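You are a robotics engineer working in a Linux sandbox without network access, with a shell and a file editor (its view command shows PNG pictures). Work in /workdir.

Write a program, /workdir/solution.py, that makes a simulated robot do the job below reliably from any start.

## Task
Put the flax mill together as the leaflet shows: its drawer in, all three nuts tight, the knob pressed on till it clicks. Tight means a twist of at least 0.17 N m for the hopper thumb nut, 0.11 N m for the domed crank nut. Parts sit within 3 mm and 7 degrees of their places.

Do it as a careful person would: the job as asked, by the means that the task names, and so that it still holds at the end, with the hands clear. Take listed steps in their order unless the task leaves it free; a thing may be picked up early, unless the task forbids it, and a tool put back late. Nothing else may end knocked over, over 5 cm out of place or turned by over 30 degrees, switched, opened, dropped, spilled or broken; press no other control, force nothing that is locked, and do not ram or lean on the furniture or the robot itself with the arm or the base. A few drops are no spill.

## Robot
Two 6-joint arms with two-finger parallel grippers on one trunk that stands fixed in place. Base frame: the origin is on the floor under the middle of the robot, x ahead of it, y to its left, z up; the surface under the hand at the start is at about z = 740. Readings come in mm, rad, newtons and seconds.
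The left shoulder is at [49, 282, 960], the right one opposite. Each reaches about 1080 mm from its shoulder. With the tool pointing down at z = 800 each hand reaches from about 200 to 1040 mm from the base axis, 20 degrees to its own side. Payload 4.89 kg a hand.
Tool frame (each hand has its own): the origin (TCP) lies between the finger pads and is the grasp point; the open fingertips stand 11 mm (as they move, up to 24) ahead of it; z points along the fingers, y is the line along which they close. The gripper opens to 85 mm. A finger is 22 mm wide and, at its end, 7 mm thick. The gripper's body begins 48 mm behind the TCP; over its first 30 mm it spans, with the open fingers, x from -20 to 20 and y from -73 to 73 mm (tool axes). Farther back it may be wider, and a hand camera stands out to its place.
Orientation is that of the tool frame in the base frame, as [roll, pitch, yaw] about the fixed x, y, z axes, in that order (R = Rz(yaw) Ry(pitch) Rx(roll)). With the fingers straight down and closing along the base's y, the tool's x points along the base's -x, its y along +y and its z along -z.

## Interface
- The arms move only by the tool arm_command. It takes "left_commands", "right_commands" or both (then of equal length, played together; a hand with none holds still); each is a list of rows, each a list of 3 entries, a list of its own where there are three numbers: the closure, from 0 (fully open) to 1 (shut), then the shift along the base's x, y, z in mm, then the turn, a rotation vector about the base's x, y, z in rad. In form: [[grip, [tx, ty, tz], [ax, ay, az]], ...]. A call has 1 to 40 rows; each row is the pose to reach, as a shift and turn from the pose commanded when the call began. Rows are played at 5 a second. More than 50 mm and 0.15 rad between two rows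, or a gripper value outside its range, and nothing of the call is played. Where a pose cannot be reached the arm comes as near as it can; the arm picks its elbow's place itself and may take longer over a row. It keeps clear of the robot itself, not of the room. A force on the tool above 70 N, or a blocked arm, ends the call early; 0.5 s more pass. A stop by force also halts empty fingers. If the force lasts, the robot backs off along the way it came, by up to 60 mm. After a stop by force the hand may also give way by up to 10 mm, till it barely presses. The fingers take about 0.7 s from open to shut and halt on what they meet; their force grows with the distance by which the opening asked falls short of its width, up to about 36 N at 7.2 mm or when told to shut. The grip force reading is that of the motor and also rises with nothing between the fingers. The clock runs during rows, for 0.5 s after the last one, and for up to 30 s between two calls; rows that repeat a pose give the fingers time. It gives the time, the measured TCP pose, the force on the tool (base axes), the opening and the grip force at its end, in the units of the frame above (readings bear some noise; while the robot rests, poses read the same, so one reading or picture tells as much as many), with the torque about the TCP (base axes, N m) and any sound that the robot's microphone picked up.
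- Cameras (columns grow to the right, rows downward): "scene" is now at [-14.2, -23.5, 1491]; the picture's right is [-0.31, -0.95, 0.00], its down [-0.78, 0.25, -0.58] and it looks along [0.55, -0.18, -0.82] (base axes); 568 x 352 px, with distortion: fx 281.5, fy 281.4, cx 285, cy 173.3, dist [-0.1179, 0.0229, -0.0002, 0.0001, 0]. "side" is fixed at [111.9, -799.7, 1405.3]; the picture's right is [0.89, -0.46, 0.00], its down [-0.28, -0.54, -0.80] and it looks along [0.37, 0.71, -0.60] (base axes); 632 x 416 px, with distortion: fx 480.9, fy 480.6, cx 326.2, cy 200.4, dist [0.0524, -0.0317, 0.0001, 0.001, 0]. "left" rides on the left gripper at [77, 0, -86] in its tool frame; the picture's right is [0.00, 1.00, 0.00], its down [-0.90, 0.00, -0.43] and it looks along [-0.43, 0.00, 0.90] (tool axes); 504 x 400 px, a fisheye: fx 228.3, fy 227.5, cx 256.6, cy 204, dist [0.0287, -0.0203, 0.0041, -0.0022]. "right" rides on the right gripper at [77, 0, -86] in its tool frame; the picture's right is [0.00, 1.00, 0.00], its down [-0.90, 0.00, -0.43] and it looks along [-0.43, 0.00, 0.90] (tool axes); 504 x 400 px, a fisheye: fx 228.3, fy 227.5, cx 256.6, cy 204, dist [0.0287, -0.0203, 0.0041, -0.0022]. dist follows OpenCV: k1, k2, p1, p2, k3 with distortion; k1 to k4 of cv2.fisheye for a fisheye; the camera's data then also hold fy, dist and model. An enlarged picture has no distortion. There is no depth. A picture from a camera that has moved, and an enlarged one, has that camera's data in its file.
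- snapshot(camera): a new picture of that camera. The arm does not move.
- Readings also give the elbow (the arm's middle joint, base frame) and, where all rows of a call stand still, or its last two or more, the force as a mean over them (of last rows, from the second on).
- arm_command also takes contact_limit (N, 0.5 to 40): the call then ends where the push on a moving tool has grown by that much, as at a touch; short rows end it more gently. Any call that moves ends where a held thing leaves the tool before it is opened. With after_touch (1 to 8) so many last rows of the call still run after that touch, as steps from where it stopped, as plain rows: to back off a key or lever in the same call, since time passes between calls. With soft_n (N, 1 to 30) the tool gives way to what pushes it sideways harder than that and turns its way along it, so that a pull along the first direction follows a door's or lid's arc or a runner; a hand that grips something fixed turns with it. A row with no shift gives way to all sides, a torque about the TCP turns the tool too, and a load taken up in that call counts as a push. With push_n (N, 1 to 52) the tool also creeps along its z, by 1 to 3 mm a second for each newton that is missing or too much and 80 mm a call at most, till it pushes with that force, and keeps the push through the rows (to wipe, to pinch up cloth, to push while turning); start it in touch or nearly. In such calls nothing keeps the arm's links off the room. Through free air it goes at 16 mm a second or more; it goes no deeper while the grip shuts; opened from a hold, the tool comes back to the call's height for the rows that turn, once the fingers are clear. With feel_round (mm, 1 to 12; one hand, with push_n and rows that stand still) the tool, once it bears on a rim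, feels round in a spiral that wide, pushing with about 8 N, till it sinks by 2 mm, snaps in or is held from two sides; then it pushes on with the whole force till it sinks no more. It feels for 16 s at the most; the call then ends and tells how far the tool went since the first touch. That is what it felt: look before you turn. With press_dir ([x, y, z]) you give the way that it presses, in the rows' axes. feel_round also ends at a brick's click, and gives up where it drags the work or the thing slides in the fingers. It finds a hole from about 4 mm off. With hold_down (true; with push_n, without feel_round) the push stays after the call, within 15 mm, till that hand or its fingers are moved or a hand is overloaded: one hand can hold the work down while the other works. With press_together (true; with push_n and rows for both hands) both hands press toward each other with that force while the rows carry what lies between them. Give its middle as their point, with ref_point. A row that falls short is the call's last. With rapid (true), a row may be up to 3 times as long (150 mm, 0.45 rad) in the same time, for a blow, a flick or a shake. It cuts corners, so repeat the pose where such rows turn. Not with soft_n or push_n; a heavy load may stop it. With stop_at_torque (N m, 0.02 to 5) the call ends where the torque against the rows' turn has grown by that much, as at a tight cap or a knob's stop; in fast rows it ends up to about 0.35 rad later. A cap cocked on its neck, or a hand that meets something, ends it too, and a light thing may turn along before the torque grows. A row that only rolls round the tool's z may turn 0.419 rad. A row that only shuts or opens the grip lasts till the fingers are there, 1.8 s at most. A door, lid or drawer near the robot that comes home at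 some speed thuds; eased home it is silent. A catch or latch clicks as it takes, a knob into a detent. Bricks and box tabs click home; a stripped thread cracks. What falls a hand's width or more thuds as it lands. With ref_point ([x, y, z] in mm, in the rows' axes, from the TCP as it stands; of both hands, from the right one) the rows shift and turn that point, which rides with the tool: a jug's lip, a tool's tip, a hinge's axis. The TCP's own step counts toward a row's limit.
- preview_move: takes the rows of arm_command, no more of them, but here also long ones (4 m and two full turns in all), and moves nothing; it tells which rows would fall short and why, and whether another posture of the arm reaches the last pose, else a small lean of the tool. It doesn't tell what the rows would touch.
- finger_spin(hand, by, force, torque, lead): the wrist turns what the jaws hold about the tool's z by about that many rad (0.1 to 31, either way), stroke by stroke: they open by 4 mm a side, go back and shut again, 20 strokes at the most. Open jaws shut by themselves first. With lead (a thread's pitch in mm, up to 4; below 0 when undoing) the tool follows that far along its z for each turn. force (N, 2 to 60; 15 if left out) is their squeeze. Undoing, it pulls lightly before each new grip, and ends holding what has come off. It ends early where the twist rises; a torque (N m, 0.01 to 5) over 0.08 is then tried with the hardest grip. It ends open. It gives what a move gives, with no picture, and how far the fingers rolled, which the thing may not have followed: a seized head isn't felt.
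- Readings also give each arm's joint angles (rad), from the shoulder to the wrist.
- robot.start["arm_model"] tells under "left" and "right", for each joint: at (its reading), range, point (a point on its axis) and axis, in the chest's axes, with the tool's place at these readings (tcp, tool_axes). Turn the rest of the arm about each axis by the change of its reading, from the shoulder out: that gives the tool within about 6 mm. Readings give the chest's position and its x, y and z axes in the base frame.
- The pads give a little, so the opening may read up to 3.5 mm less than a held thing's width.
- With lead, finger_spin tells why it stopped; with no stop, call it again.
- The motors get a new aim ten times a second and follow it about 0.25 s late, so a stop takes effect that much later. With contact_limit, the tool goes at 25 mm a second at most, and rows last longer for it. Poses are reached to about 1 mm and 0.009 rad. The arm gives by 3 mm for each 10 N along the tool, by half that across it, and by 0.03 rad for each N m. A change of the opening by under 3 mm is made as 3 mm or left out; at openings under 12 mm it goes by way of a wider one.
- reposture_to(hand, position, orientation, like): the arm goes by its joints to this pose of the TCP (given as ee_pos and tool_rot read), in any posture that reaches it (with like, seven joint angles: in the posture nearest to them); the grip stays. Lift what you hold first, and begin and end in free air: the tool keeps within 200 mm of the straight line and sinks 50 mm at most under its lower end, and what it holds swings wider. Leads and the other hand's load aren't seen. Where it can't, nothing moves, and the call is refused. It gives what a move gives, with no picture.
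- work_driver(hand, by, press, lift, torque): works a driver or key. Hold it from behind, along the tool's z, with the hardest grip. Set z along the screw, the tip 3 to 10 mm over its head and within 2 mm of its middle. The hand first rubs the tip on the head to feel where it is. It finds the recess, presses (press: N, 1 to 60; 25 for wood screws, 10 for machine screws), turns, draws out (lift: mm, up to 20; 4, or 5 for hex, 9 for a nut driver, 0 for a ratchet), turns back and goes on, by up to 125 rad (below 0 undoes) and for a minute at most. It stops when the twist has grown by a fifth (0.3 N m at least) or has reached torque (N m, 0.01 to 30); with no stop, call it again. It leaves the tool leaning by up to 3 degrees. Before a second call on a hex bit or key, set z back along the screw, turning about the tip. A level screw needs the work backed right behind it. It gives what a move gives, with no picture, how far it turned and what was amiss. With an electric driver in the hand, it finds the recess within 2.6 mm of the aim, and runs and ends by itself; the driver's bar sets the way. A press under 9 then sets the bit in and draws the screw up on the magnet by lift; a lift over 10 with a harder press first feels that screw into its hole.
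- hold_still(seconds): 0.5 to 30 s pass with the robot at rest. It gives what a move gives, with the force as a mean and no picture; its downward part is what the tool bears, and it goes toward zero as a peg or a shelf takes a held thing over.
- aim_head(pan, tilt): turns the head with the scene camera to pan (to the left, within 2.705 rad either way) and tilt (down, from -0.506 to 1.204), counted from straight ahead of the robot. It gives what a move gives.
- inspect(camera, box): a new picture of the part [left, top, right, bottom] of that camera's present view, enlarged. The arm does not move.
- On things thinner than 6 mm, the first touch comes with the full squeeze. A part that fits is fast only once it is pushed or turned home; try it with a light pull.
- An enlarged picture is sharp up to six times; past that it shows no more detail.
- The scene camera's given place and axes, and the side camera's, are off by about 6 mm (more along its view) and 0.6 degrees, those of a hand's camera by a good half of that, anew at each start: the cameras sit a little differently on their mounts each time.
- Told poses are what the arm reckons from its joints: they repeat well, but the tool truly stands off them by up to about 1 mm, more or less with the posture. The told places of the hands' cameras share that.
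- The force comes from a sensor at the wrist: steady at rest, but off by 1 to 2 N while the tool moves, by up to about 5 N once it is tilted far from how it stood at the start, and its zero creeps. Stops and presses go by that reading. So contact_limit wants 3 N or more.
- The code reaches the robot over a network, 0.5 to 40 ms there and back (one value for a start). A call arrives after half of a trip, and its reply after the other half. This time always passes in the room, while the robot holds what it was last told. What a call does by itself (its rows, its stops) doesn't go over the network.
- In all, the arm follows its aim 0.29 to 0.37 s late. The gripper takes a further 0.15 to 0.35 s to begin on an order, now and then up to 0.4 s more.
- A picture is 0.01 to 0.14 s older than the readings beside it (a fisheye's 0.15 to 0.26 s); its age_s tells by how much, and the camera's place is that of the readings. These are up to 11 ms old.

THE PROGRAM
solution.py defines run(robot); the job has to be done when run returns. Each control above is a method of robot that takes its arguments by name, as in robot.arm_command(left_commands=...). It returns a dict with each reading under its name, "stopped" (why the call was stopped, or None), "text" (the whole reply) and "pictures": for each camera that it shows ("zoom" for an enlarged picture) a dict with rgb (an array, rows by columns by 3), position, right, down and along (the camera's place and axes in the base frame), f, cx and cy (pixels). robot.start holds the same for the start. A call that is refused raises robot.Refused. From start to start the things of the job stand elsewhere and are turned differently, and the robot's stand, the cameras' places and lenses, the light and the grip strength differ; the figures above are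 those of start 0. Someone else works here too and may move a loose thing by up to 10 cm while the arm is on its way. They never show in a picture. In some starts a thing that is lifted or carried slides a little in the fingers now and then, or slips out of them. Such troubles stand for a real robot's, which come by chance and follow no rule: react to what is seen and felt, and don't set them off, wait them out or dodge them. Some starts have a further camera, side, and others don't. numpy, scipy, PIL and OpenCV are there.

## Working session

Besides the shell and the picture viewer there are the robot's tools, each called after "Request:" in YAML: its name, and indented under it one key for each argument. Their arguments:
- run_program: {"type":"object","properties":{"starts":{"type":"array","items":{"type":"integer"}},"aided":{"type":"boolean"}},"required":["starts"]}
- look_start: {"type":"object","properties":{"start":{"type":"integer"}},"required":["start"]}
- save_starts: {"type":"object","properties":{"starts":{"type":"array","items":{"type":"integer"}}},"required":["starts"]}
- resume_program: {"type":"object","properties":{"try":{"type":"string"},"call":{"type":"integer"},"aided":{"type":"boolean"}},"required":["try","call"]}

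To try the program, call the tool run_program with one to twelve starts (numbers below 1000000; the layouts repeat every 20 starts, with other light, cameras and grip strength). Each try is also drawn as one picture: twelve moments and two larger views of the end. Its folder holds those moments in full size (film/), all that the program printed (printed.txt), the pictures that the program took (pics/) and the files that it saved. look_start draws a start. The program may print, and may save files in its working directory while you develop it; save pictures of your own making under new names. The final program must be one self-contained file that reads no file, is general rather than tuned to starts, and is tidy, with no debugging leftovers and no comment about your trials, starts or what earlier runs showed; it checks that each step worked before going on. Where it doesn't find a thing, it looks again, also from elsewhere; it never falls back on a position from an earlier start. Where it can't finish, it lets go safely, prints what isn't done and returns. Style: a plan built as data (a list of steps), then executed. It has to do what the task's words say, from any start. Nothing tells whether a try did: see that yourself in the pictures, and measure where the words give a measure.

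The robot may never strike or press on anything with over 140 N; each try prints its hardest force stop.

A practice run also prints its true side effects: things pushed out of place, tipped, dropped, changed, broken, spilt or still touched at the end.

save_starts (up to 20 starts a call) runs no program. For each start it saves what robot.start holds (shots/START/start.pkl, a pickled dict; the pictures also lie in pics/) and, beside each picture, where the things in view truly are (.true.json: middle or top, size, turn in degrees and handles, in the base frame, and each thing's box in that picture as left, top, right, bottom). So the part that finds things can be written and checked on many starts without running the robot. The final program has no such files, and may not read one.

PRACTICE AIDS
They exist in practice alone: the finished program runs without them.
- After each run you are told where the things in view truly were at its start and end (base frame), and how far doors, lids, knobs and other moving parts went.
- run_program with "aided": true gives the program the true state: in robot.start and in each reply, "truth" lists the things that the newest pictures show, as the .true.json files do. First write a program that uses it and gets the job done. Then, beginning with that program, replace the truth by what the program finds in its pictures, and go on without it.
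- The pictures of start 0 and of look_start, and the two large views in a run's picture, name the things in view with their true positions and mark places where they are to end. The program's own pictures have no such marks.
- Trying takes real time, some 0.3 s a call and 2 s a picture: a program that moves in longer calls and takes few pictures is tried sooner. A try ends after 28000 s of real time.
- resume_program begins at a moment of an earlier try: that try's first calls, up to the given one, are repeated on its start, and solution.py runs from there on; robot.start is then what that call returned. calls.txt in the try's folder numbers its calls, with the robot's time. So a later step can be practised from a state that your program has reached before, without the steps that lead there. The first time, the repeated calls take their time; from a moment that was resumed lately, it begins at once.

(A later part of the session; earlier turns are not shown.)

View /workdir/pics/s3.png

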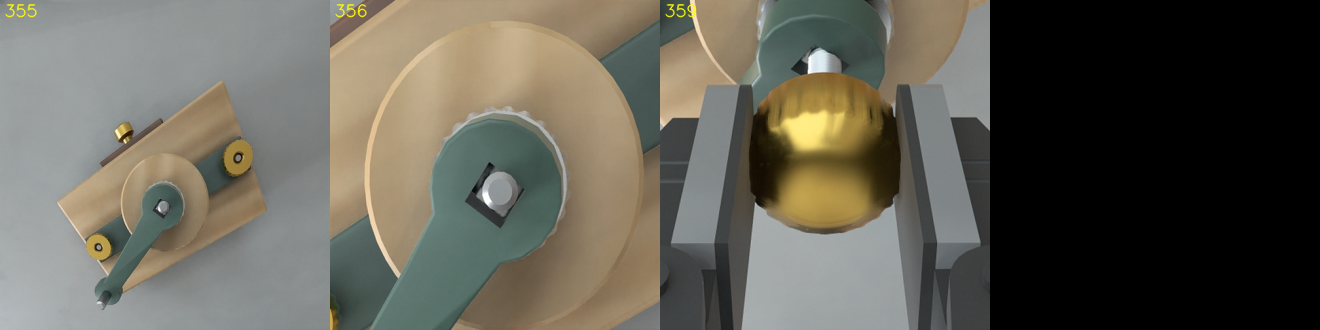

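```bash
cd /workdir && wc -l src/*.py && cat src/f_job.py
```

```text
   243 src/a_geometry.py
   224 src/b_parts.py
   310 src/c_vision.py
   191 src/d_hand.py
   513 src/e_bench.py
   571 src/f_job.py
  2052 total


# ---------------------------------------------------------------- the assembly

@dataclass(frozen=True)
class Seat:
    """Where a part goes: its place in the body's frame, the part that takes it, how far above that
    place it may first touch, and the twists that may help it in. A kept part stays in the fingers."""
    place: tuple
    host: str
    lead: float
    twists: tuple = ()
    kept: bool = False


# How far a fitted part may stand turned, and its play along and about its own axes.
HOST_PLAY = {
    'spindle': (0, (0.3, 0.3, 0, 0.015, 0.015, 0.03)),
    'bush': (0, (1, 1, 0, 0, 0, 0)),
    'crank': (0.35, (0.4, 0.4, 0.3, 0.02, 0.02, 0.1)),
}
MOUTH = shift(y=-144, z=12.8)
HOME = shift(y=-52, z=12)
CRANK_HEIGHT, KNOB_ON_CRANK = 152.5, (CRANK_ARM, 0, 9.7)
# The crank is loose on its square: how far it hangs down when bare, under its nut, and when pressed.
DROOP_BARE, DROOP_HELD, DROOP_PRESSED = 0.22, 0.06, 0.18


class Job(Bench):

    def __init__(self, robot):
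        super().__init__(robot)
        self.drawer, self.crank, self.knob = (self.things[name] for name in ('drawer', 'crank', 'knob'))
        self.turner = None

    def get_bearings(self):
        """Finds the body, calibrates both cameras on it, tells its front from its back, finds the rest."""
        self.body.frame = None
        views = self.overlook(self.INNER)
        if not self.find_mill(views):
            raise Trouble('the body is not to be seen')
        front, back = sum(self.set_up_camera(hand) for hand in self.hands)
        if abs(front - back) < 0.1:
            raise Trouble('the slot is not to be seen')
        self.body.frame = self.body.frame @ turn(z=pi * (back > front))
        self.look_round(views)

    def taker(self, thing, *places):
        return self.turner if self.turner and thing.kind == 'domed nut' else self.hand_for(*places)

    def fetch(self, thing, goal, merit):
        """Picks a thing up with a hand that also reaches the goal; gives that hand."""
        for _ in range(8):
            if thing.frame is None:
                raise Trouble(f'the {thing.kind} is not to be seen')
            hand = self.taker(thing, thing.middle, goal)
            if thing.fallen or max(hand.strain(thing.middle), hand.strain(goal)) > hand.REACH:
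                self.move_aside(thing)
            elif self.pick(self.use(hand), thing, lambda hold: merit(hand, hold)):
                return hand
        raise Trouble(f'the {thing.kind} could not be picked up')

    def nearest_hand(self, thing):
        return self.use(min(self.hands, key=lambda hand: apart(hand.tool, thing.frame)))

    def take_hold(self, thing):
        """Has a hand hold the body or a part that is on it; gives that hand."""
        for hand in self.hands:
            if hand.load is thing:
                return hand
        hand = self.use(self.taker(thing, thing.middle))
        grasp = self.grasp_for(hand, thing)
        if not grasp:
            raise Trouble(f'there is no room for the fingers at the {thing.kind}')
        tool, opening = grasp
        offside = inv(thing.frame) @ tool
        self.travel(hand, self.above(hand, tool) @ shift(-35), opening)
        self.sight_mill(hand)
        hand.move(self.above(hand, thing.frame @ offside), shift(z=25) @ thing.frame @ offside)
        self.grab(hand, thing, thing.frame @ offside)
        return hand

    # ---- the drawer

    def setback(self):
        """How far the body has to go backward for the drawer to come in past the leaflet."""
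        for back in range(0, 181, 5):
            frame = self.body.frame @ shift(y=back)
            past_leaflet = clearance([(LANE, frame)], self.leaflet_bodies()) > (12 if back else 5)
            if past_leaflet and apply(frame, [0, -133, 0])[0] > 240:
                return back
        raise Trouble('there is no room for the drawer in front of the body')

    def keep_clear(self):
        """The room that loose things must stay out of: the drawer's way in, and the body's way back."""
        if self.drawer.fitted:
            return []
        back = self.setback()
        frames = [self.body.frame @ shift(y=y) for y in np.linspace(0, back, 3)]
        return [(LANE, frames[-1])] + [(self.body.shape, frame) for frame in frames if back]

    def make_room(self):
        for _ in range(20):
            room = self.keep_clear()
            in_the_way = [t for t in self.loose() if t.frame is not None
                          and clearance([(t.shape, t.frame)], room[t is self.drawer:]) < 6]
            if in_the_way:
                self.move_aside(max(in_the_way, key=lambda t: t.top))
            elif self.setback():
                self.draw_body_back()
            else:
                return
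        raise Trouble('the way to the slot stays blocked')

    def draw_body_back(self):
        """Takes the body by the wall of its pocket and slides it backward."""
        hand = self.take_hold(self.body)
        hand.move(self.body.frame @ shift(y=self.setback()) @ inv(hand.hold), contact_limit=25)
        self.release(hand, 8)
        self.body.settle()
        hand.move(self.above(hand, hand.aim), rest=2)
        self.sight_mill(hand)

    def drawer_out(self):
        """How far the drawer stands out of its home."""
        return -(inv(self.body.frame @ HOME) @ self.drawer.frame)[1, 3]

    def start_drawer(self):
        def merit(hand, hold):
            tool = self.body.frame @ shift(y=-4) @ MOUTH @ inv(hold)
            fits = hand.can_work_at(tool) and clearance(gripper(tool, 70), self.bodies(self.drawer)) > 4
            return 6 * (hold[0, 1] < 0) if fits else -np.inf

        def before_slot(x, y, z):
            return self.body.frame @ shift(x, y, z) @ MOUTH @ inv(hand.hold)

        self.make_room()
        hand = self.fetch(self.drawer, (self.body.frame @ MOUTH)[:3, 3], merit)
        self.inspect_host(hand, self.body, self.body.frame @ shift(y=-4) @ MOUTH)
        self.travel(hand, before_slot(0, -7, 75), rest=0)
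        if hand.move(before_slot(0, -7, 0), contact_limit=4, rest=2):
            raise Trouble('something lies in front of the slot')
        for x, z in ((0, 0), (0, 1.2), (0, -1), (1.2, 0), (-1.2, 0), (0, 2.4)):
            self.sight_load(hand)
            hand.move(before_slot(x, -3, z), before_slot(x, 56, z), contact_limit=6)
            if self.drawer_out() < 47:
                self.release(hand, 14)
                self.drawer.frame, self.drawer.fitted = self.body.frame @ shift(y=-self.drawer_out()) @ HOME, True
                return
            hand.move(before_slot(x, -7, z), rest=2)
        raise Trouble('the drawer does not go into the slot')

    def push_drawer_home(self):
        """Pushes on the drawer's brass pull with shut fingers."""
        def pusher(out, yaw):
            return self.body.frame @ HOME @ pose([0, -out - 39, 12 + fingertip(0)], yaw) @ DOWN

        def merit(yaw):
            tool = pusher(start, yaw)
            return 9 * hand.can_turn_to(tool) + clearance(gripper(tool, 0), self.bodies(), 5) + yaw / 6

        hand, start = self.nearest_hand(self.drawer), self.drawer_out() + 7
        yaw = max((-pi / 2, pi / 2), key=merit)
        self.travel(hand, self.above(hand, pusher(start, yaw)), rest=0)
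        hand.open(0)
        hand.move(shift(z=25) @ pusher(start, yaw))
        if hand.move(pusher(start, yaw), contact_limit=5):
            raise Trouble('something lies in front of the drawer')
        hand.move(pusher(-3, yaw), contact_limit=5)
        out = max((inv(self.body.frame) @ (pusher(0, yaw) - hand.tool))[1, 3], 0)
        self.drawer.frame = self.body.frame @ shift(y=-out) @ HOME
        hand.move(pusher(out + 5, yaw), self.above(hand, pusher(out + 28, yaw)), rest=2)
        hand.open(60)
        view = self.sight_mill(hand)
        self.drawer.frame = match([view], self.drawer.shape, self.drawer.frame, 6, 0, self.bodies(self.drawer))[1]
        if self.drawer_out() > 1.8:
            raise Trouble('the drawer is not home yet')
        self.drawer.frame = self.body.frame @ HOME

    # ---- parts that go on from above

    def inspect_host(self, hand, host, seat):
        """Brings the load over its seat, a little to one side, and measures the mill and the host."""
        def outlook(offset):
            tool = hover @ shift(*offset)
            eye, gap = (tool @ LENS)[:3, 3], clearance(hand.bodies(tool), self.bodies())
            if gap < 8 or not hand.can_turn_to(tool) or hand.strain(wrist_point(tool)) > most:
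                return -1
            points = apply(host.frame, host.shape.edges(apply(inv(host.frame), eye))[0][:, 0])
            seen = visible(points, eye, hand.hiders(tool) + self.bodies())
            return np.sqrt(seen @ (1 + 3 * (points[:, 2] > host.top - 12))) * (1 - norm(offset) / 400)

        hover = self.above(hand, seat @ inv(hand.hold))
        most = max(hand.REACH, hand.strain(wrist_point(hover)))
        offsets = product((-150, -80, -35, 0, 30), (0, 50, -50, 110, -110))
        self.travel(hand, hover @ shift(*max(offsets, key=outlook)))
        view, shape = self.sight_mill(hand), host.shape
        if host is self.body:
            self.mill_is_at(refine([view], shape, host.frame, (1, 1, 0, 0, 0, 0.02), FINE, self.bodies(host)))
        else:
            swing, play = HOST_PLAY[host.kind]
            view = hand.look(apply(host.frame, [*shape.middle[:2], shape.high[2] - 10]), shape.radius + 10)
            frame = match([view], shape, host.frame, 1.5, swing, self.bodies(host), pivot=(0, 0, 0))[1]
            host.frame = refine([view], shape, frame, play, FINE, self.bodies(host))

    def seats(self, thing, seat):
        """The upright poses in which a part may sit on its seat."""
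        host, period = self.things[seat.host], thing.shape.period
        place = apply(self.body.frame, seat.place)
        if thing is self.knob:
            place = apply(host.frame, [CRANK_ARM, 0, host.shape.high[2]]) - [0, 0, seat.lead]
        elif host is not self.body:
            place[:2] = apply(host.frame, [0, 0, host.shape.high[2]])[:2]
        if thing is self.crank:
            return [pose(place, self.crank_bearing() + wrap(yaw_of(host.frame) - self.crank_bearing(), pi / 2))]
        first = self.crank_bearing() if thing.kind == 'spindle' else yaw_of(self.body.frame)
        return [pose(place, first + yaw) for yaw in np.arange(0, 2 * pi - 0.01, period or pi / 12)]

    def put_on(self, name, seat):
        def rating(hand, hold, frame):
            tool = frame @ inv(hold)
            if not hand.can_turn_to(tool):
                return -np.inf
            gap = clearance(gripper(tool, GRIPS[thing.kind].width + 10), self.bodies(thing, host), 6)
            return gap - 0.5 * abs(hand.wrist(tool) - (hand.wrist(hand.tool) if hand.load else 0))

        def merit(hand, hold):
            return max(rating(hand, hold, frame) for frame in self.seats(thing, seat)) if thing.shape.period else 0

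        thing, host = self.things[name], self.things[seat.host]
        first = self.seats(thing, seat)[0]
        if thing.fallen and self.is_seated(self.use(self.hand_for(first[:3, 3])), thing, first):
            return
        hand = self.fetch(thing, first[:3, 3], merit)
        if thing.kind.endswith('nut'):
            start = self.stroke(hand, thing, first)[0] - 0.15
            goal = min(self.seats(thing, seat), key=lambda frame: abs(hand.wrist(frame @ inv(hand.hold)) - start))
        else:
            goal = max(self.seats(thing, seat), key=lambda frame: rating(hand, hand.hold, frame))
        for _ in range(3):
            self.inspect_host(hand, host, goal)
            goal = min(self.seats(thing, seat), key=lambda frame: abs(wrap(yaw_of(frame) - yaw_of(goal))))
            if self.lower(hand, goal, seat):
                thing.fitted = True
                return seat.kept or self.leave(hand, pose(goal[:3, 3], yaw_of(thing.frame)))
        raise Trouble(f'the {name} does not go down to its place')

    def lower(self, hand, goal, seat):
        """Lowers the load onto its seat, feeling for it if need be; tells whether it got all the way down."""
        def tool(z, yaw=0.0):
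            return shift(z=z) @ goal @ turn(z=yaw) @ inv(hand.hold)

        def height():
            return (hand.load.frame - goal)[2, 3]

        hand.move(tool(max(height() - 2, seat.lead + 9)), tool(seat.lead + 9), rest=2)
        self.sight_load(hand)
        hand.move(tool(seat.lead + 3), tool(-3), contact_limit=5)
        for yaw in seat.twists:
            if height() > 2:
                hand.move(shift(z=2) @ hand.aim, tool(height() + 2, yaw))
                hand.move(tool(-3, yaw), contact_limit=5)
        if height() > 2:
            hand.move(hand.aim, rest=2, push_n=6, feel_round=3)
            hand.rise(-height() - 3, contact_limit=5)
        return height() < 2

    def leave(self, hand, frame):
        """Lets go of a part that is on its seat, and makes sure that it stays there."""
        thing = hand.load
        self.release(hand)
        if not self.is_seated(hand, thing, frame):
            raise Trouble(f'the {thing.kind} is not to be seen in its place')

    def is_seated(self, hand, thing, frame):
        """Looks for a part in a pose on the mill, from two sides if need be; notes it as fitted if it is there."""
        elsewhere, eyes = None if thing.fitted else thing.frame, []
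        thing.frame = self.crank_pose(yaw_of(frame), DROOP_BARE) if thing is self.crank else frame
        for _ in range(2):
            self.travel(hand, self.vantage(hand, thing, eyes))
            view = hand.look(thing.middle, max(thing.shape.radius, thing.shape.high[2] * 0.35) + 10)
            score, seen = match([view], thing.shape, thing.frame, 2.5, 0.25, self.bodies(thing), pivot=(0, 0, 0))
            thing.fitted, thing.fallen = score > FOUND, score <= FOUND
            if thing.fitted:
                thing.frame = self.crank_pose(yaw_of(seen), DROOP_BARE) if thing is self.crank else frame
                return True
            eyes.append(view.eye)
        thing.frame = elsewhere
        return False

    # ---- nuts

    def crank_bearing(self):
        """Where the crank is to point: at the hand that will hold it while the other turns the domed nut."""
        def bearing(turner):
            x, y = self.other(turner).base - self.body.middle[:2]
            return np.arctan2(y, x)

        def strain(turner):
            nut = self.things['domed nut']
            to_nut = 0 if nut.frame is None else min(turner.strain(nut.middle), turner.REACH)
            return max(self.other(turner).strain(wrist_point(self.fork(bearing(turner)))),
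                       turner.strain(self.body.middle), to_nut)

        self.turner = self.turner or min(self.hands, key=strain)
        return bearing(self.turner)

    def crank_pose(self, yaw, droop):
        hub = pose(apply(self.body.frame, [0, 0, CRANK_HEIGHT]), yaw)
        return hub @ shift(11.5) @ turn(y=droop) @ shift(-11.5)

    def fork(self, yaw):
        """The tool pose at which open fingers stand on both sides of the end of a crank at a bearing."""
        return self.crank_pose(yaw, 0) @ pose([66, 0, -6.5], pi) @ DOWN @ turn(y=-0.68) @ shift(z=-23)

    def stroke(self, hand, nut, frame):
        """The wrist angles from which and to which a hand can turn a nut clockwise without touching."""
        grip = GRIPS[nut.kind]
        tool = shift(*frame[:3, 3]) @ shift(z=-Screwing.DEPTH) @ grip.tools()[0]
        if nut.kind == 'domed nut':
            others = gripper(self.fork(yaw_of(self.crank.frame)), 36) + self.bodies(*self.fitted())
        else:
            others = self.bodies(nut, self.body)
        wrists = np.arange(-hand.WRIST_RANGE + 0.1, hand.WRIST_RANGE - 0.05, 0.06)
        free = [clearance(gripper(turn_about(tool, w - hand.wrist(tool)), grip.width + 8), others, 4) > 1.5
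                for w in wrists]
        bounds = np.flatnonzero(np.diff(np.r_[0, free, 0])).reshape(-1, 2)
        first, last = max(bounds, key=lambda b: b[1] - b[0], default=(0, 0))
        if last - first < 12:
            raise Trouble(f'there is no room to turn the {nut.kind}')
        return wrists[last - 1], wrists[first]

    def tighten(self, name, twist):
        nut = self.things[name]
        hand = self.take_hold(nut)
        Screwing(hand, nut, *self.stroke(hand, nut, nut.frame)).run(twist)

    def tighten_on_crank(self, name, twist):
        """Tightens a nut on the spindle while the other hand keeps the crank from going round."""
        blocker, fork = self.other(self.take_hold(self.things[name])), self.fork(yaw_of(self.crank.frame))
        self.travel(blocker, fork @ shift(z=-70), 36, rest=0)
        try:
            if blocker.move(fork, contact_limit=6):
                raise Trouble('the fingers do not get round the crank')
            self.tighten(name, twist)
        finally:
            blocker.move(fork @ shift(z=-70), contact_limit=15)
        self.crank.frame = self.crank_pose(yaw_of(self.crank.frame), DROOP_HELD)

    # ---- the knob

    def crank_is_at(self, bearing):
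        """Notes how far the crank, with the knob on its pin, stands turned from the body's length."""
        yaw = yaw_of(self.body.frame) + bearing
        self.crank.frame = self.crank_pose(yaw, DROOP_HELD)
        self.knob.frame = self.crank.frame @ pose(KNOB_ON_CRANK, yaw_of(self.knob.frame) - yaw)

    def swing_crank(self):
        """Leads the crank round by its knob till it lies along the body."""
        def bearing():
            x, y, _ = apply(inv(self.body.frame), self.knob.frame[:3, 3])
            return np.arctan2(y, x)

        hand, rows = self.take_hold(self.knob), []
        for angle in np.linspace(bearing(), 0, int(abs(bearing()) / 0.12) + 2):
            self.crank_is_at(angle)
            rows.append((hand.closure, self.knob.frame @ inv(hand.hold)))
        hand.play(rows + rows[-1:], contact_limit=10)
        self.release(hand)
        self.crank_is_at(bearing())
        if abs(bearing()) > 0.05:
            raise Trouble('the crank does not follow')

    def press_on(self, thing, axis, most, enough=lambda: False):
        """Presses on a part with shut fingers, a little more each time up to a force, and eases off.

        The fingers give way to whatever does not push along the axis."""
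        hand = self.nearest_hand(thing)
        top = apply(thing.frame, [0, 0, thing.shape.high[2]])
        tool = pose(top + [0, 0, fingertip(0)], yaw_of(hand.tool)) @ DOWN
        self.travel(hand, shift(z=16) @ tool, rest=0)
        hand.open(0)
        hand.unloaded = hand.force
        if not hand.move(shift(z=-14) @ tool, contact_limit=3):
            raise Trouble(f'the fingers do not meet the {thing.kind}')
        for _ in range(30):
            push = hand.force - hand.unloaded
            if not enough() and push[2] < most:
                aside = np.clip(Hand.GIVE * (push - push @ axis * axis)[:2], -0.6, 0.6)
                hand.move(shift(*aside, -1.5) @ hand.aim, contact_limit=30)
        hand.play([(hand.closure, shift(z=z) @ hand.aim) for z in np.cumsum(np.linspace(0.4, 1.6, 22))])

    def holds_fast(self, thing):
        """Tries a part with a light pull, too short to draw it off its pin."""
        hand, pulls = self.take_hold(thing), [0.0]
        while len(pulls) < 7 and max(pulls) < 2.5:
            hand.rise(2, contact_limit=5, rest=2)
            pulls.append((hand.unloaded - hand.force)[2])
        hand.rise(2 - 2 * len(pulls), contact_limit=5)
        self.release(hand)
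        return max(pulls) >= 2.5

    def press_knob(self):
        def clicked():
            return any(sound in hand.heard for hand in self.hands for sound in ('snap', 'click'))

        if not clicked():
            self.press_on(self.knob, self.crank_pose(yaw_of(self.crank.frame), DROOP_PRESSED)[:3, 2], 40, clicked)
        if not (clicked() or self.holds_fast(self.knob)):
            raise Trouble('the knob did not click')

    def level_crank(self):
        """A press on the knob leaves the crank hanging low; a light one on the nut brings it back up."""
        self.press_on(self.things['domed nut'], self.body.frame[:3, 2], 7)

    # ---- ending and beginning again

    def finish(self):
        hand = self.nearest_hand(self.knob)
        hand.move(self.above(hand, hand.aim), rest=2)
        self.sight_mill(hand)
        self.park(hand)

    def let_go(self):
        """Opens fingers that are shut on the mill, lifts both hands, and puts down what they carry."""
        for hand in self.hands:
            clamped = hand.opening > 3 and hand.closure > closure_for(hand.opening - 3)
            if hand.load.fitted if hand.load else clamped:
                self.release(hand)
            hand.move(self.above(hand, hand.aim), contact_limit=30)
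            self.come_up(hand)
        for hand in self.hands:
            if hand.load:
                hand.load.fallen = True
                self.put_down(self.use(hand))

    def start_afresh(self, attempt):
        """Frees the hands and looks where everything is now, the more thoroughly the later the attempt."""
        self.let_go()
        if attempt % 3 == 0:
            for thing in self.loose():
                thing.frame = None
        if self.body.frame is not None:
            self.look_round(self.overlook(self.INNER + self.OUTER * (attempt > 1)))

    def withdraw(self):
        for action in (self.let_go, *(partial(self.park, hand) for hand in self.hands)):
            with suppress(Trouble, self.refusal):
                action()


class Screwing:
    """Turns a nut down its thread, stroke by stroke, between two angles of the wrist."""

    PITCH, DEPTH, MOST_TURNS = 1.0, 6.0, 10

    def __init__(self, hand, nut, start, end):
        self.hand, self.nut, self.start, self.end = hand, nut, start, end
        self.width = GRIPS[nut.kind].width
        self.shut, self.open = closure_for(self.width - 8), closure_for(self.width + 7.5)
        self.turns = 0.0

    def left(self, tool):
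        return self.hand.wrist(tool) - self.end

    def roll(self, rows, closure, angle):
        """Adds rows that turn the hand clockwise by an angle; shut fingers follow the thread down."""
        n = int(abs(angle) / Hand.ROW_ROLL) + 1
        turns = angle / (2 * pi) * (closure != self.open)
        sink = turns * self.PITCH * ((self.nut.frame - rows[-1][1] @ self.hand.hold)[2, 3] < self.DEPTH)
        for _ in range(n):
            rows.append((closure, rows[-1][1] @ shift(z=sink / n) @ turn(z=angle / n)))
        self.turns += turns

    def regrip(self, rows):
        rows.append((self.open, rows[-1][1]))
        self.roll(rows, self.open, self.hand.wrist(rows[-1][1]) - self.start)
        rows.append((self.shut, rows[-1][1]))

    def catch_thread(self):
        """Makes the first stroke about the nut's axis, and then brings the hand onto that axis."""
        hand, axis = self.hand, self.hand.hold[:3, 3]
        hand.move(shift(z=-0.3) @ turn_about(hand.aim, -np.clip(self.left(hand.aim), 0, 2), axis), stop_at_torque=0.12)
        hand.open(self.width + 7.5)
        hand.move(shift(*(apply(hand.aim, axis) - hand.aim[:3, 3])[:2]) @ hand.aim)

    def spin(self):
        """Makes a few quick strokes; tells whether the twist rose."""
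        hand = self.hand
        rows = [(self.open, shift(*np.clip(Hand.GIVE * hand.force[:2], -1, 1)) @ hand.aim)]
        while len(rows) + 2 * (self.start - self.end) / Hand.ROW_ROLL + 4 < Hand.ROWS or len(rows) == 1:
            self.regrip(rows)
            self.roll(rows, self.shut, self.left(rows[-1][1]))
        return hand.play(rows, stop_at_torque=0.11)

    def pull_tight(self, twist):
        """Goes on in short steps, feeling the twist after each; tells whether the nut is tight."""
        hand, felt = self.hand, [0.0]
        while len(felt) < (30 if max(felt) > 0.1 else 9):
            rows = [(1.0, hand.aim)]
            if len(felt) == 1 or self.left(hand.aim) < 0.1:
                self.regrip(rows)
                del rows[0]
            self.roll(rows, 1.0, 0.05 if felt[-1] > twist - 0.08 else 0.1)
            hand.play(rows)
            felt.append(hand.torque[2])
            if sum(f > twist + 0.05 for f in felt) == 2:
                return True
        return False

    def run(self, twist):
        self.catch_thread()
        while not ((self.spin() or self.turns > self.MOST_TURNS) and self.pull_tight(twist)):
            if self.turns > self.MOST_TURNS + 2 or 'crack' in self.hand.heard:
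                raise Trouble(f'the {self.nut.kind} does not get tight')
        self.hand.open(self.width + 9)
        self.nut.frame = shift(z=-self.DEPTH) @ self.nut.frame


# ---------------------------------------------------------------- the plan

@dataclass(frozen=True)
class Step:
    what: str
    action: object
    details: tuple = ()


PLAN = [
    Step('find the parts', Job.get_bearings),
    Step('start the drawer in its slot', Job.start_drawer),
    Step('push the drawer home', Job.push_drawer_home),
    Step('seat the burr ring', Job.put_on, ('ring', Seat((0, 0, 68), 'body', 12, twists=(0.07, -0.07)))),
    Step('stand the spindle in the ring', Job.put_on, ('spindle', Seat((0, 0, 68), 'body', 22))),
    Step('put the hopper on', Job.put_on, ('hopper', Seat((0, 0, 80), 'body', 92))),
    Step('start the first thumb nut', Job.put_on, ('thumb nut', Seat((STUDS[0], 0, 92), 'body', 7, kept=True))),
    Step('tighten the first thumb nut', Job.tighten, ('thumb nut', 0.17)),
    Step('start the second thumb nut', Job.put_on, ('second thumb nut', Seat((STUDS[1], 0, 92), 'body', 7, kept=True))),
    Step('tighten the second thumb nut', Job.tighten, ('second thumb nut', 0.17)),
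    Step('put the flanged bush in', Job.put_on, ('bush', Seat((0, 0, 121), 'spindle', 51))),
    Step('put the cover on', Job.put_on, ('cover', Seat((0, 0, 132), 'bush', 40))),
    Step('put the spacer collar on', Job.put_on, ('collar', Seat((0, 0, 142), 'spindle', 30))),
    Step('put the crank on', Job.put_on,
         ('crank', Seat((0, 0, CRANK_HEIGHT), 'spindle', 19.5, twists=(0.25, -0.25, 0.5, -0.5, 0.75)))),
    Step('start the domed nut', Job.put_on, ('domed nut', Seat((0, 0, 168), 'spindle', 4, kept=True))),
    Step('tighten the domed nut', Job.tighten_on_crank, ('domed nut', 0.11)),
    Step('set the knob on its pin', Job.put_on, ('knob', Seat((CRANK_ARM, 0, 163), 'crank', 14.5, kept=True))),
    Step('swing the crank to where the leaflet shows it', Job.swing_crank),
    Step('press the knob till it clicks', Job.press_knob),
    Step('level the crank', Job.level_crank),
    Step('take the hands away', Job.finish),
]
ATTEMPTS = 9


def run(robot):
    job = Job(robot)
    for k, step in enumerate(PLAN):
        for attempt in range(ATTEMPTS):
            try:
                if attempt:
                    job.start_afresh(attempt)
                step.action(job, *step.details)
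                print(f'Done: {step.what}.')
                break
            except (Trouble, robot.Refused) as trouble:
                print(f'Trying to {step.what}: {trouble}.')
        else:
            job.withdraw()
            print('Not done: ' + '; '.join(s.what for s in PLAN[k:]) + '.')
            return
```

```bash
cd /workdir && cat src/d_hand.py
```

```text
# ---------------------------------------------------------------- a hand

class Trouble(Exception):
    """Something went wrong that another attempt may mend."""


def rotation_between(start, end):
    return Rotation.from_matrix(end[:3, :3] @ start[:3, :3].T).as_rotvec()


def between(start, end, share):
    rot = turn(*share * rotation_between(start, end)) @ start
    return pose(start[:3, 3] + share * (end - start)[:3, 3], rot=rot[:3, :3])


def closure_for(opening):
    return 1 - np.clip(opening, 0, 85) / 85


def gripper(tool, opening):
    """The (shape, pose) pairs of the fingers and the wrist."""
    return [(fingers(round(opening)), tool), (WRIST, tool)]


def lowest(bodies):
    return min(apply(frame, shape.points)[:, 2].min() for shape, frame in bodies)


def wrist_point(tool):
    return apply(tool, [0, 0, -242])


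class Hand:
    """One arm. Its tool is the pose that it reads, its aim the pose that it was last told.

    Its load's pose is kept in the tool's frame as the hold, and in the camera's as pictured."""

    ROW_SHIFT, ROW_TURN, ROW_ROLL, ROWS = 48.0, 0.145, 0.41, 40
    WRIST_RANGE, WRIST_OFFSET, WRIST_LINK, LOWER_ARM, UPPER_ARM = 2.95, 134.0, 100.0, 391.0, 423.0
    NEAREST, NEAREST_TO_OTHER, REACH = 268.0, 340.0, 860.0
    GIVE = 0.1  # mm for each newton, where the hand yields to a push from the side

    def __init__(self, robot, side):
        self.robot, self.side, self.sign = robot, side, 1 if side == 'left' else -1
        self.base = np.array(robot.start['arm_model'][side]['point'][0][:2], float)
        self.shoulder = np.r_[self.base, robot.start['chest position'][2]]
        self.lens = robot.start['pictures'][side]
        self.camera = Camera()
        self.load, self.hold, self.load_width, self.closure = None, None, 0.0, 0.0
        self.pictured, self.pictured_score, self.heard = None, 0.0, ''
        self.read(robot.start)
        self.aim, self.unloaded = self.tool, self.force

    def read(self, reply):
        def reading(name):
            return np.array(reply[f'{self.side}_{name}'], float)

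        self.tool = pose(reading('ee_pos'), rot=Rotation.from_euler('xyz', reading('tool_rot')).as_matrix())
        self.opening, self.force, self.torque = float(reading('opening')), reading('ft_force'), reading('torque')
        self.stopped = reply['stopped']
        self.heard += str(reply.get('heard') or '')

    def strain(self, place):
        """How awkward it is to have the wrist over a place; over REACH if too far, too high or too near a shoulder."""
        own, other = norm(place[:2] - self.base), norm(place[:2] - self.base * [1, -1])
        stretch = max(place[2] - self.shoulder[2], 180) ** 2 / 1500 - 22
        return max(own + stretch, self.REACH + 6 * max(self.NEAREST - own, self.NEAREST_TO_OTHER - other))

    def heading(self, tool):
        """The bearing of the plane in which the arm stands for a pose."""
        x, y = wrist_point(tool)[:2] - self.base
        return np.arctan2(y, x) + self.sign * np.arcsin(min(self.WRIST_OFFSET / np.hypot(x, y), 1))

    def wrist(self, tool):
        """How far the last joint stands from the middle of its range, anticlockwise from above."""
        x, y, _ = np.cross(turn(z=self.heading(tool))[:3, 1], tool[:3, 2]) @ tool[:3, :3]
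        return np.arctan2(y, x)

    def can_turn_to(self, tool):
        return abs(self.wrist(tool)) < self.WRIST_RANGE

    def can_work_at(self, tool):
        return self.can_turn_to(tool) and self.strain(wrist_point(tool)) <= self.REACH

    def limbs(self, tool, opening):
        """The (shape, pose) pairs of the fingers, the wrist and the forearm for a tool pose."""
        plane = turn(z=self.heading(tool))
        link = self.WRIST_LINK * unit(np.cross(plane[:3, 1], tool[:3, 2]))
        joint = wrist_point(tool) + link + self.sign * self.WRIST_OFFSET * plane[:3, 1]
        ray, a, b = self.shoulder - joint, self.LOWER_ARM, self.UPPER_ARM
        bend = np.arccos(min((ray @ ray + a * a - b * b) / (2 * norm(ray) * a), 1))
        forearm = shift(*joint) @ plane @ turn(y=np.arcsin(unit(ray)[2]) + bend) @ turn(x=pi * (self.sign < 0))
        return gripper(tool, opening) + [(FOREARM, forearm)]

    def carrying(self, tool):
        return [(self.load.shape, tool @ self.hold)] if self.load else []

    def bodies(self, tool):
        return self.limbs(tool, self.opening) + self.carrying(tool)

    def hiders(self, tool, with_load=True):
        """What of the hand and its load stands in its camera's view."""
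        return gripper(tool, self.opening)[:1] + self.carrying(tool) * with_load

    def lifted(self, tool, height):
        """A pose raised, if need be, till all of the hand and its load is over a height."""
        return shift(z=max(0, height - lowest(self.bodies(tool)))) @ tool

    def way(self, start, end):
        """Poses a row apart along a straight line, the wrist turning within its range."""
        swing = self.wrist(end) - self.wrist(start) + wrap(self.heading(end) - self.heading(start))
        swing += wrap(yaw_of(end) - yaw_of(start) - swing)
        unswung = turn_about(end, -swing)
        angle = abs(swing) + norm(rotation_between(start, unswung))
        n = int(max(norm((end - start)[:3, 3]) / self.ROW_SHIFT, angle / self.ROW_TURN)) + 1
        return [turn_about(between(start, unswung, share), share * swing) for share in np.arange(1, n + 1) / n]

    def commands(self, rows):
        """Rows as the robot takes them, their turns running on past a half turn without a jump."""
        commands, last = [], np.zeros(3)
        for closure, tool in rows:
            short = rotation_between(self.aim, tool)
            last = min(short, short - 2 * pi * unit(short), key=lambda v: norm(v - last))
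            commands.append([float(closure), (tool - self.aim)[:3, 3].tolist(), last.tolist()])
        return {f'{self.side}_commands': commands}

    def reaches(self, *poses):
        """Whether the arm could go through the poses; it does not move."""
        ways = [self.way(start, end) for start, end in zip([self.aim, *poses], poses)]
        rows = [(self.closure, tool) for way in ways for tool in way[::-4][::-1]]
        return 'short' not in self.robot.preview_move(**self.commands(rows))['text']

    def play(self, rows, **options):
        """Plays (closure, pose) rows until they end or are stopped; tells whether they were stopped."""
        for k in range(0, len(rows), self.ROWS):
            batch = rows[k:k + self.ROWS]
            self.read(self.robot.arm_command(**self.commands(batch), **options))
            self.closure, goal = batch[-1]
            if self.stopped or 'push_n' in options:
                self.aim = self.tool
                break
            in_touch = norm(self.force) > 5
            astray = norm((goal - self.tool)[:3, 3]) > 4 + 0.3 * norm(self.force)
            self.aim = between(goal, self.tool, 1 if astray else 0 if in_touch else 0.3)
        if self.load:
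            self.load.frame = self.tool @ self.hold
        return bool(self.stopped)

    def is_at(self, tool):
        return norm((tool - self.tool)[:3, 3]) < 4 and norm(rotation_between(self.tool, tool)) < 0.05

    def move(self, *poses, opening=None, rest=0, **options):
        """Goes through the poses; tells whether a limit among the options stopped the hand."""
        if not self.reaches(*poses):
            raise Trouble(f'the way is out of the {self.side} arm\'s reach')
        path = []
        for start, end in zip([self.aim, *poses], poses):
            path += path[-1:] * 2 + self.way(start, end)
        closure = self.closure if opening is None else closure_for(opening)
        stopped = self.play([(closure, tool) for tool in path + path[-1:] * rest], **options)
        if not (options or stopped or self.is_at(poses[-1])):
            stopped = self.play([(closure, tool) for tool in self.way(self.aim, poses[-1])])
        if self.load and self.opening < self.load_width - 3:
            lost, self.load = self.load, None
            lost.frame, lost.fitted, lost.fallen = None, False, True
            raise Trouble(f'the {lost.kind} has left the fingers')
        if not options and (stopped or not self.is_at(poses[-1])):
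            raise Trouble(f'the {self.side} hand did not get there: {self.stopped or "out of reach"}')
        return stopped

    def rise(self, height, **options):
        return self.move(shift(z=height) @ self.aim, **options)

    def open(self, opening):
        self.load = None
        self.play([(closure_for(opening), self.aim)])

    def pictures(self, boxes, with_load=True):
        shots = [self.robot.inspect(camera=self.side, box=[int(b) for b in box])['pictures']['zoom'] for box in boxes]
        return View(self.camera, shots, self.hiders(self.tool, with_load))

    def look(self, centre, radius, with_load=True):
        """An enlarged view of what lies within a radius of a point."""
        x, y, z = apply(inv(self.tool @ LENS @ self.camera.mount), centre)
        f, size = self.lens['f'], np.array(self.lens['rgb'].shape[1::-1])
        half = np.clip(f * np.arctan(radius / norm([x, y, z])), 42, 150)
        pixel = f * np.arctan2(np.hypot(x, y), z) * unit(np.array([x, y])) + [self.lens['cx'], self.lens['cy']]
        pixel = np.clip(pixel, half, size - half)
        return self.pictures([np.r_[pixel - half, pixel + half]], with_load)
```

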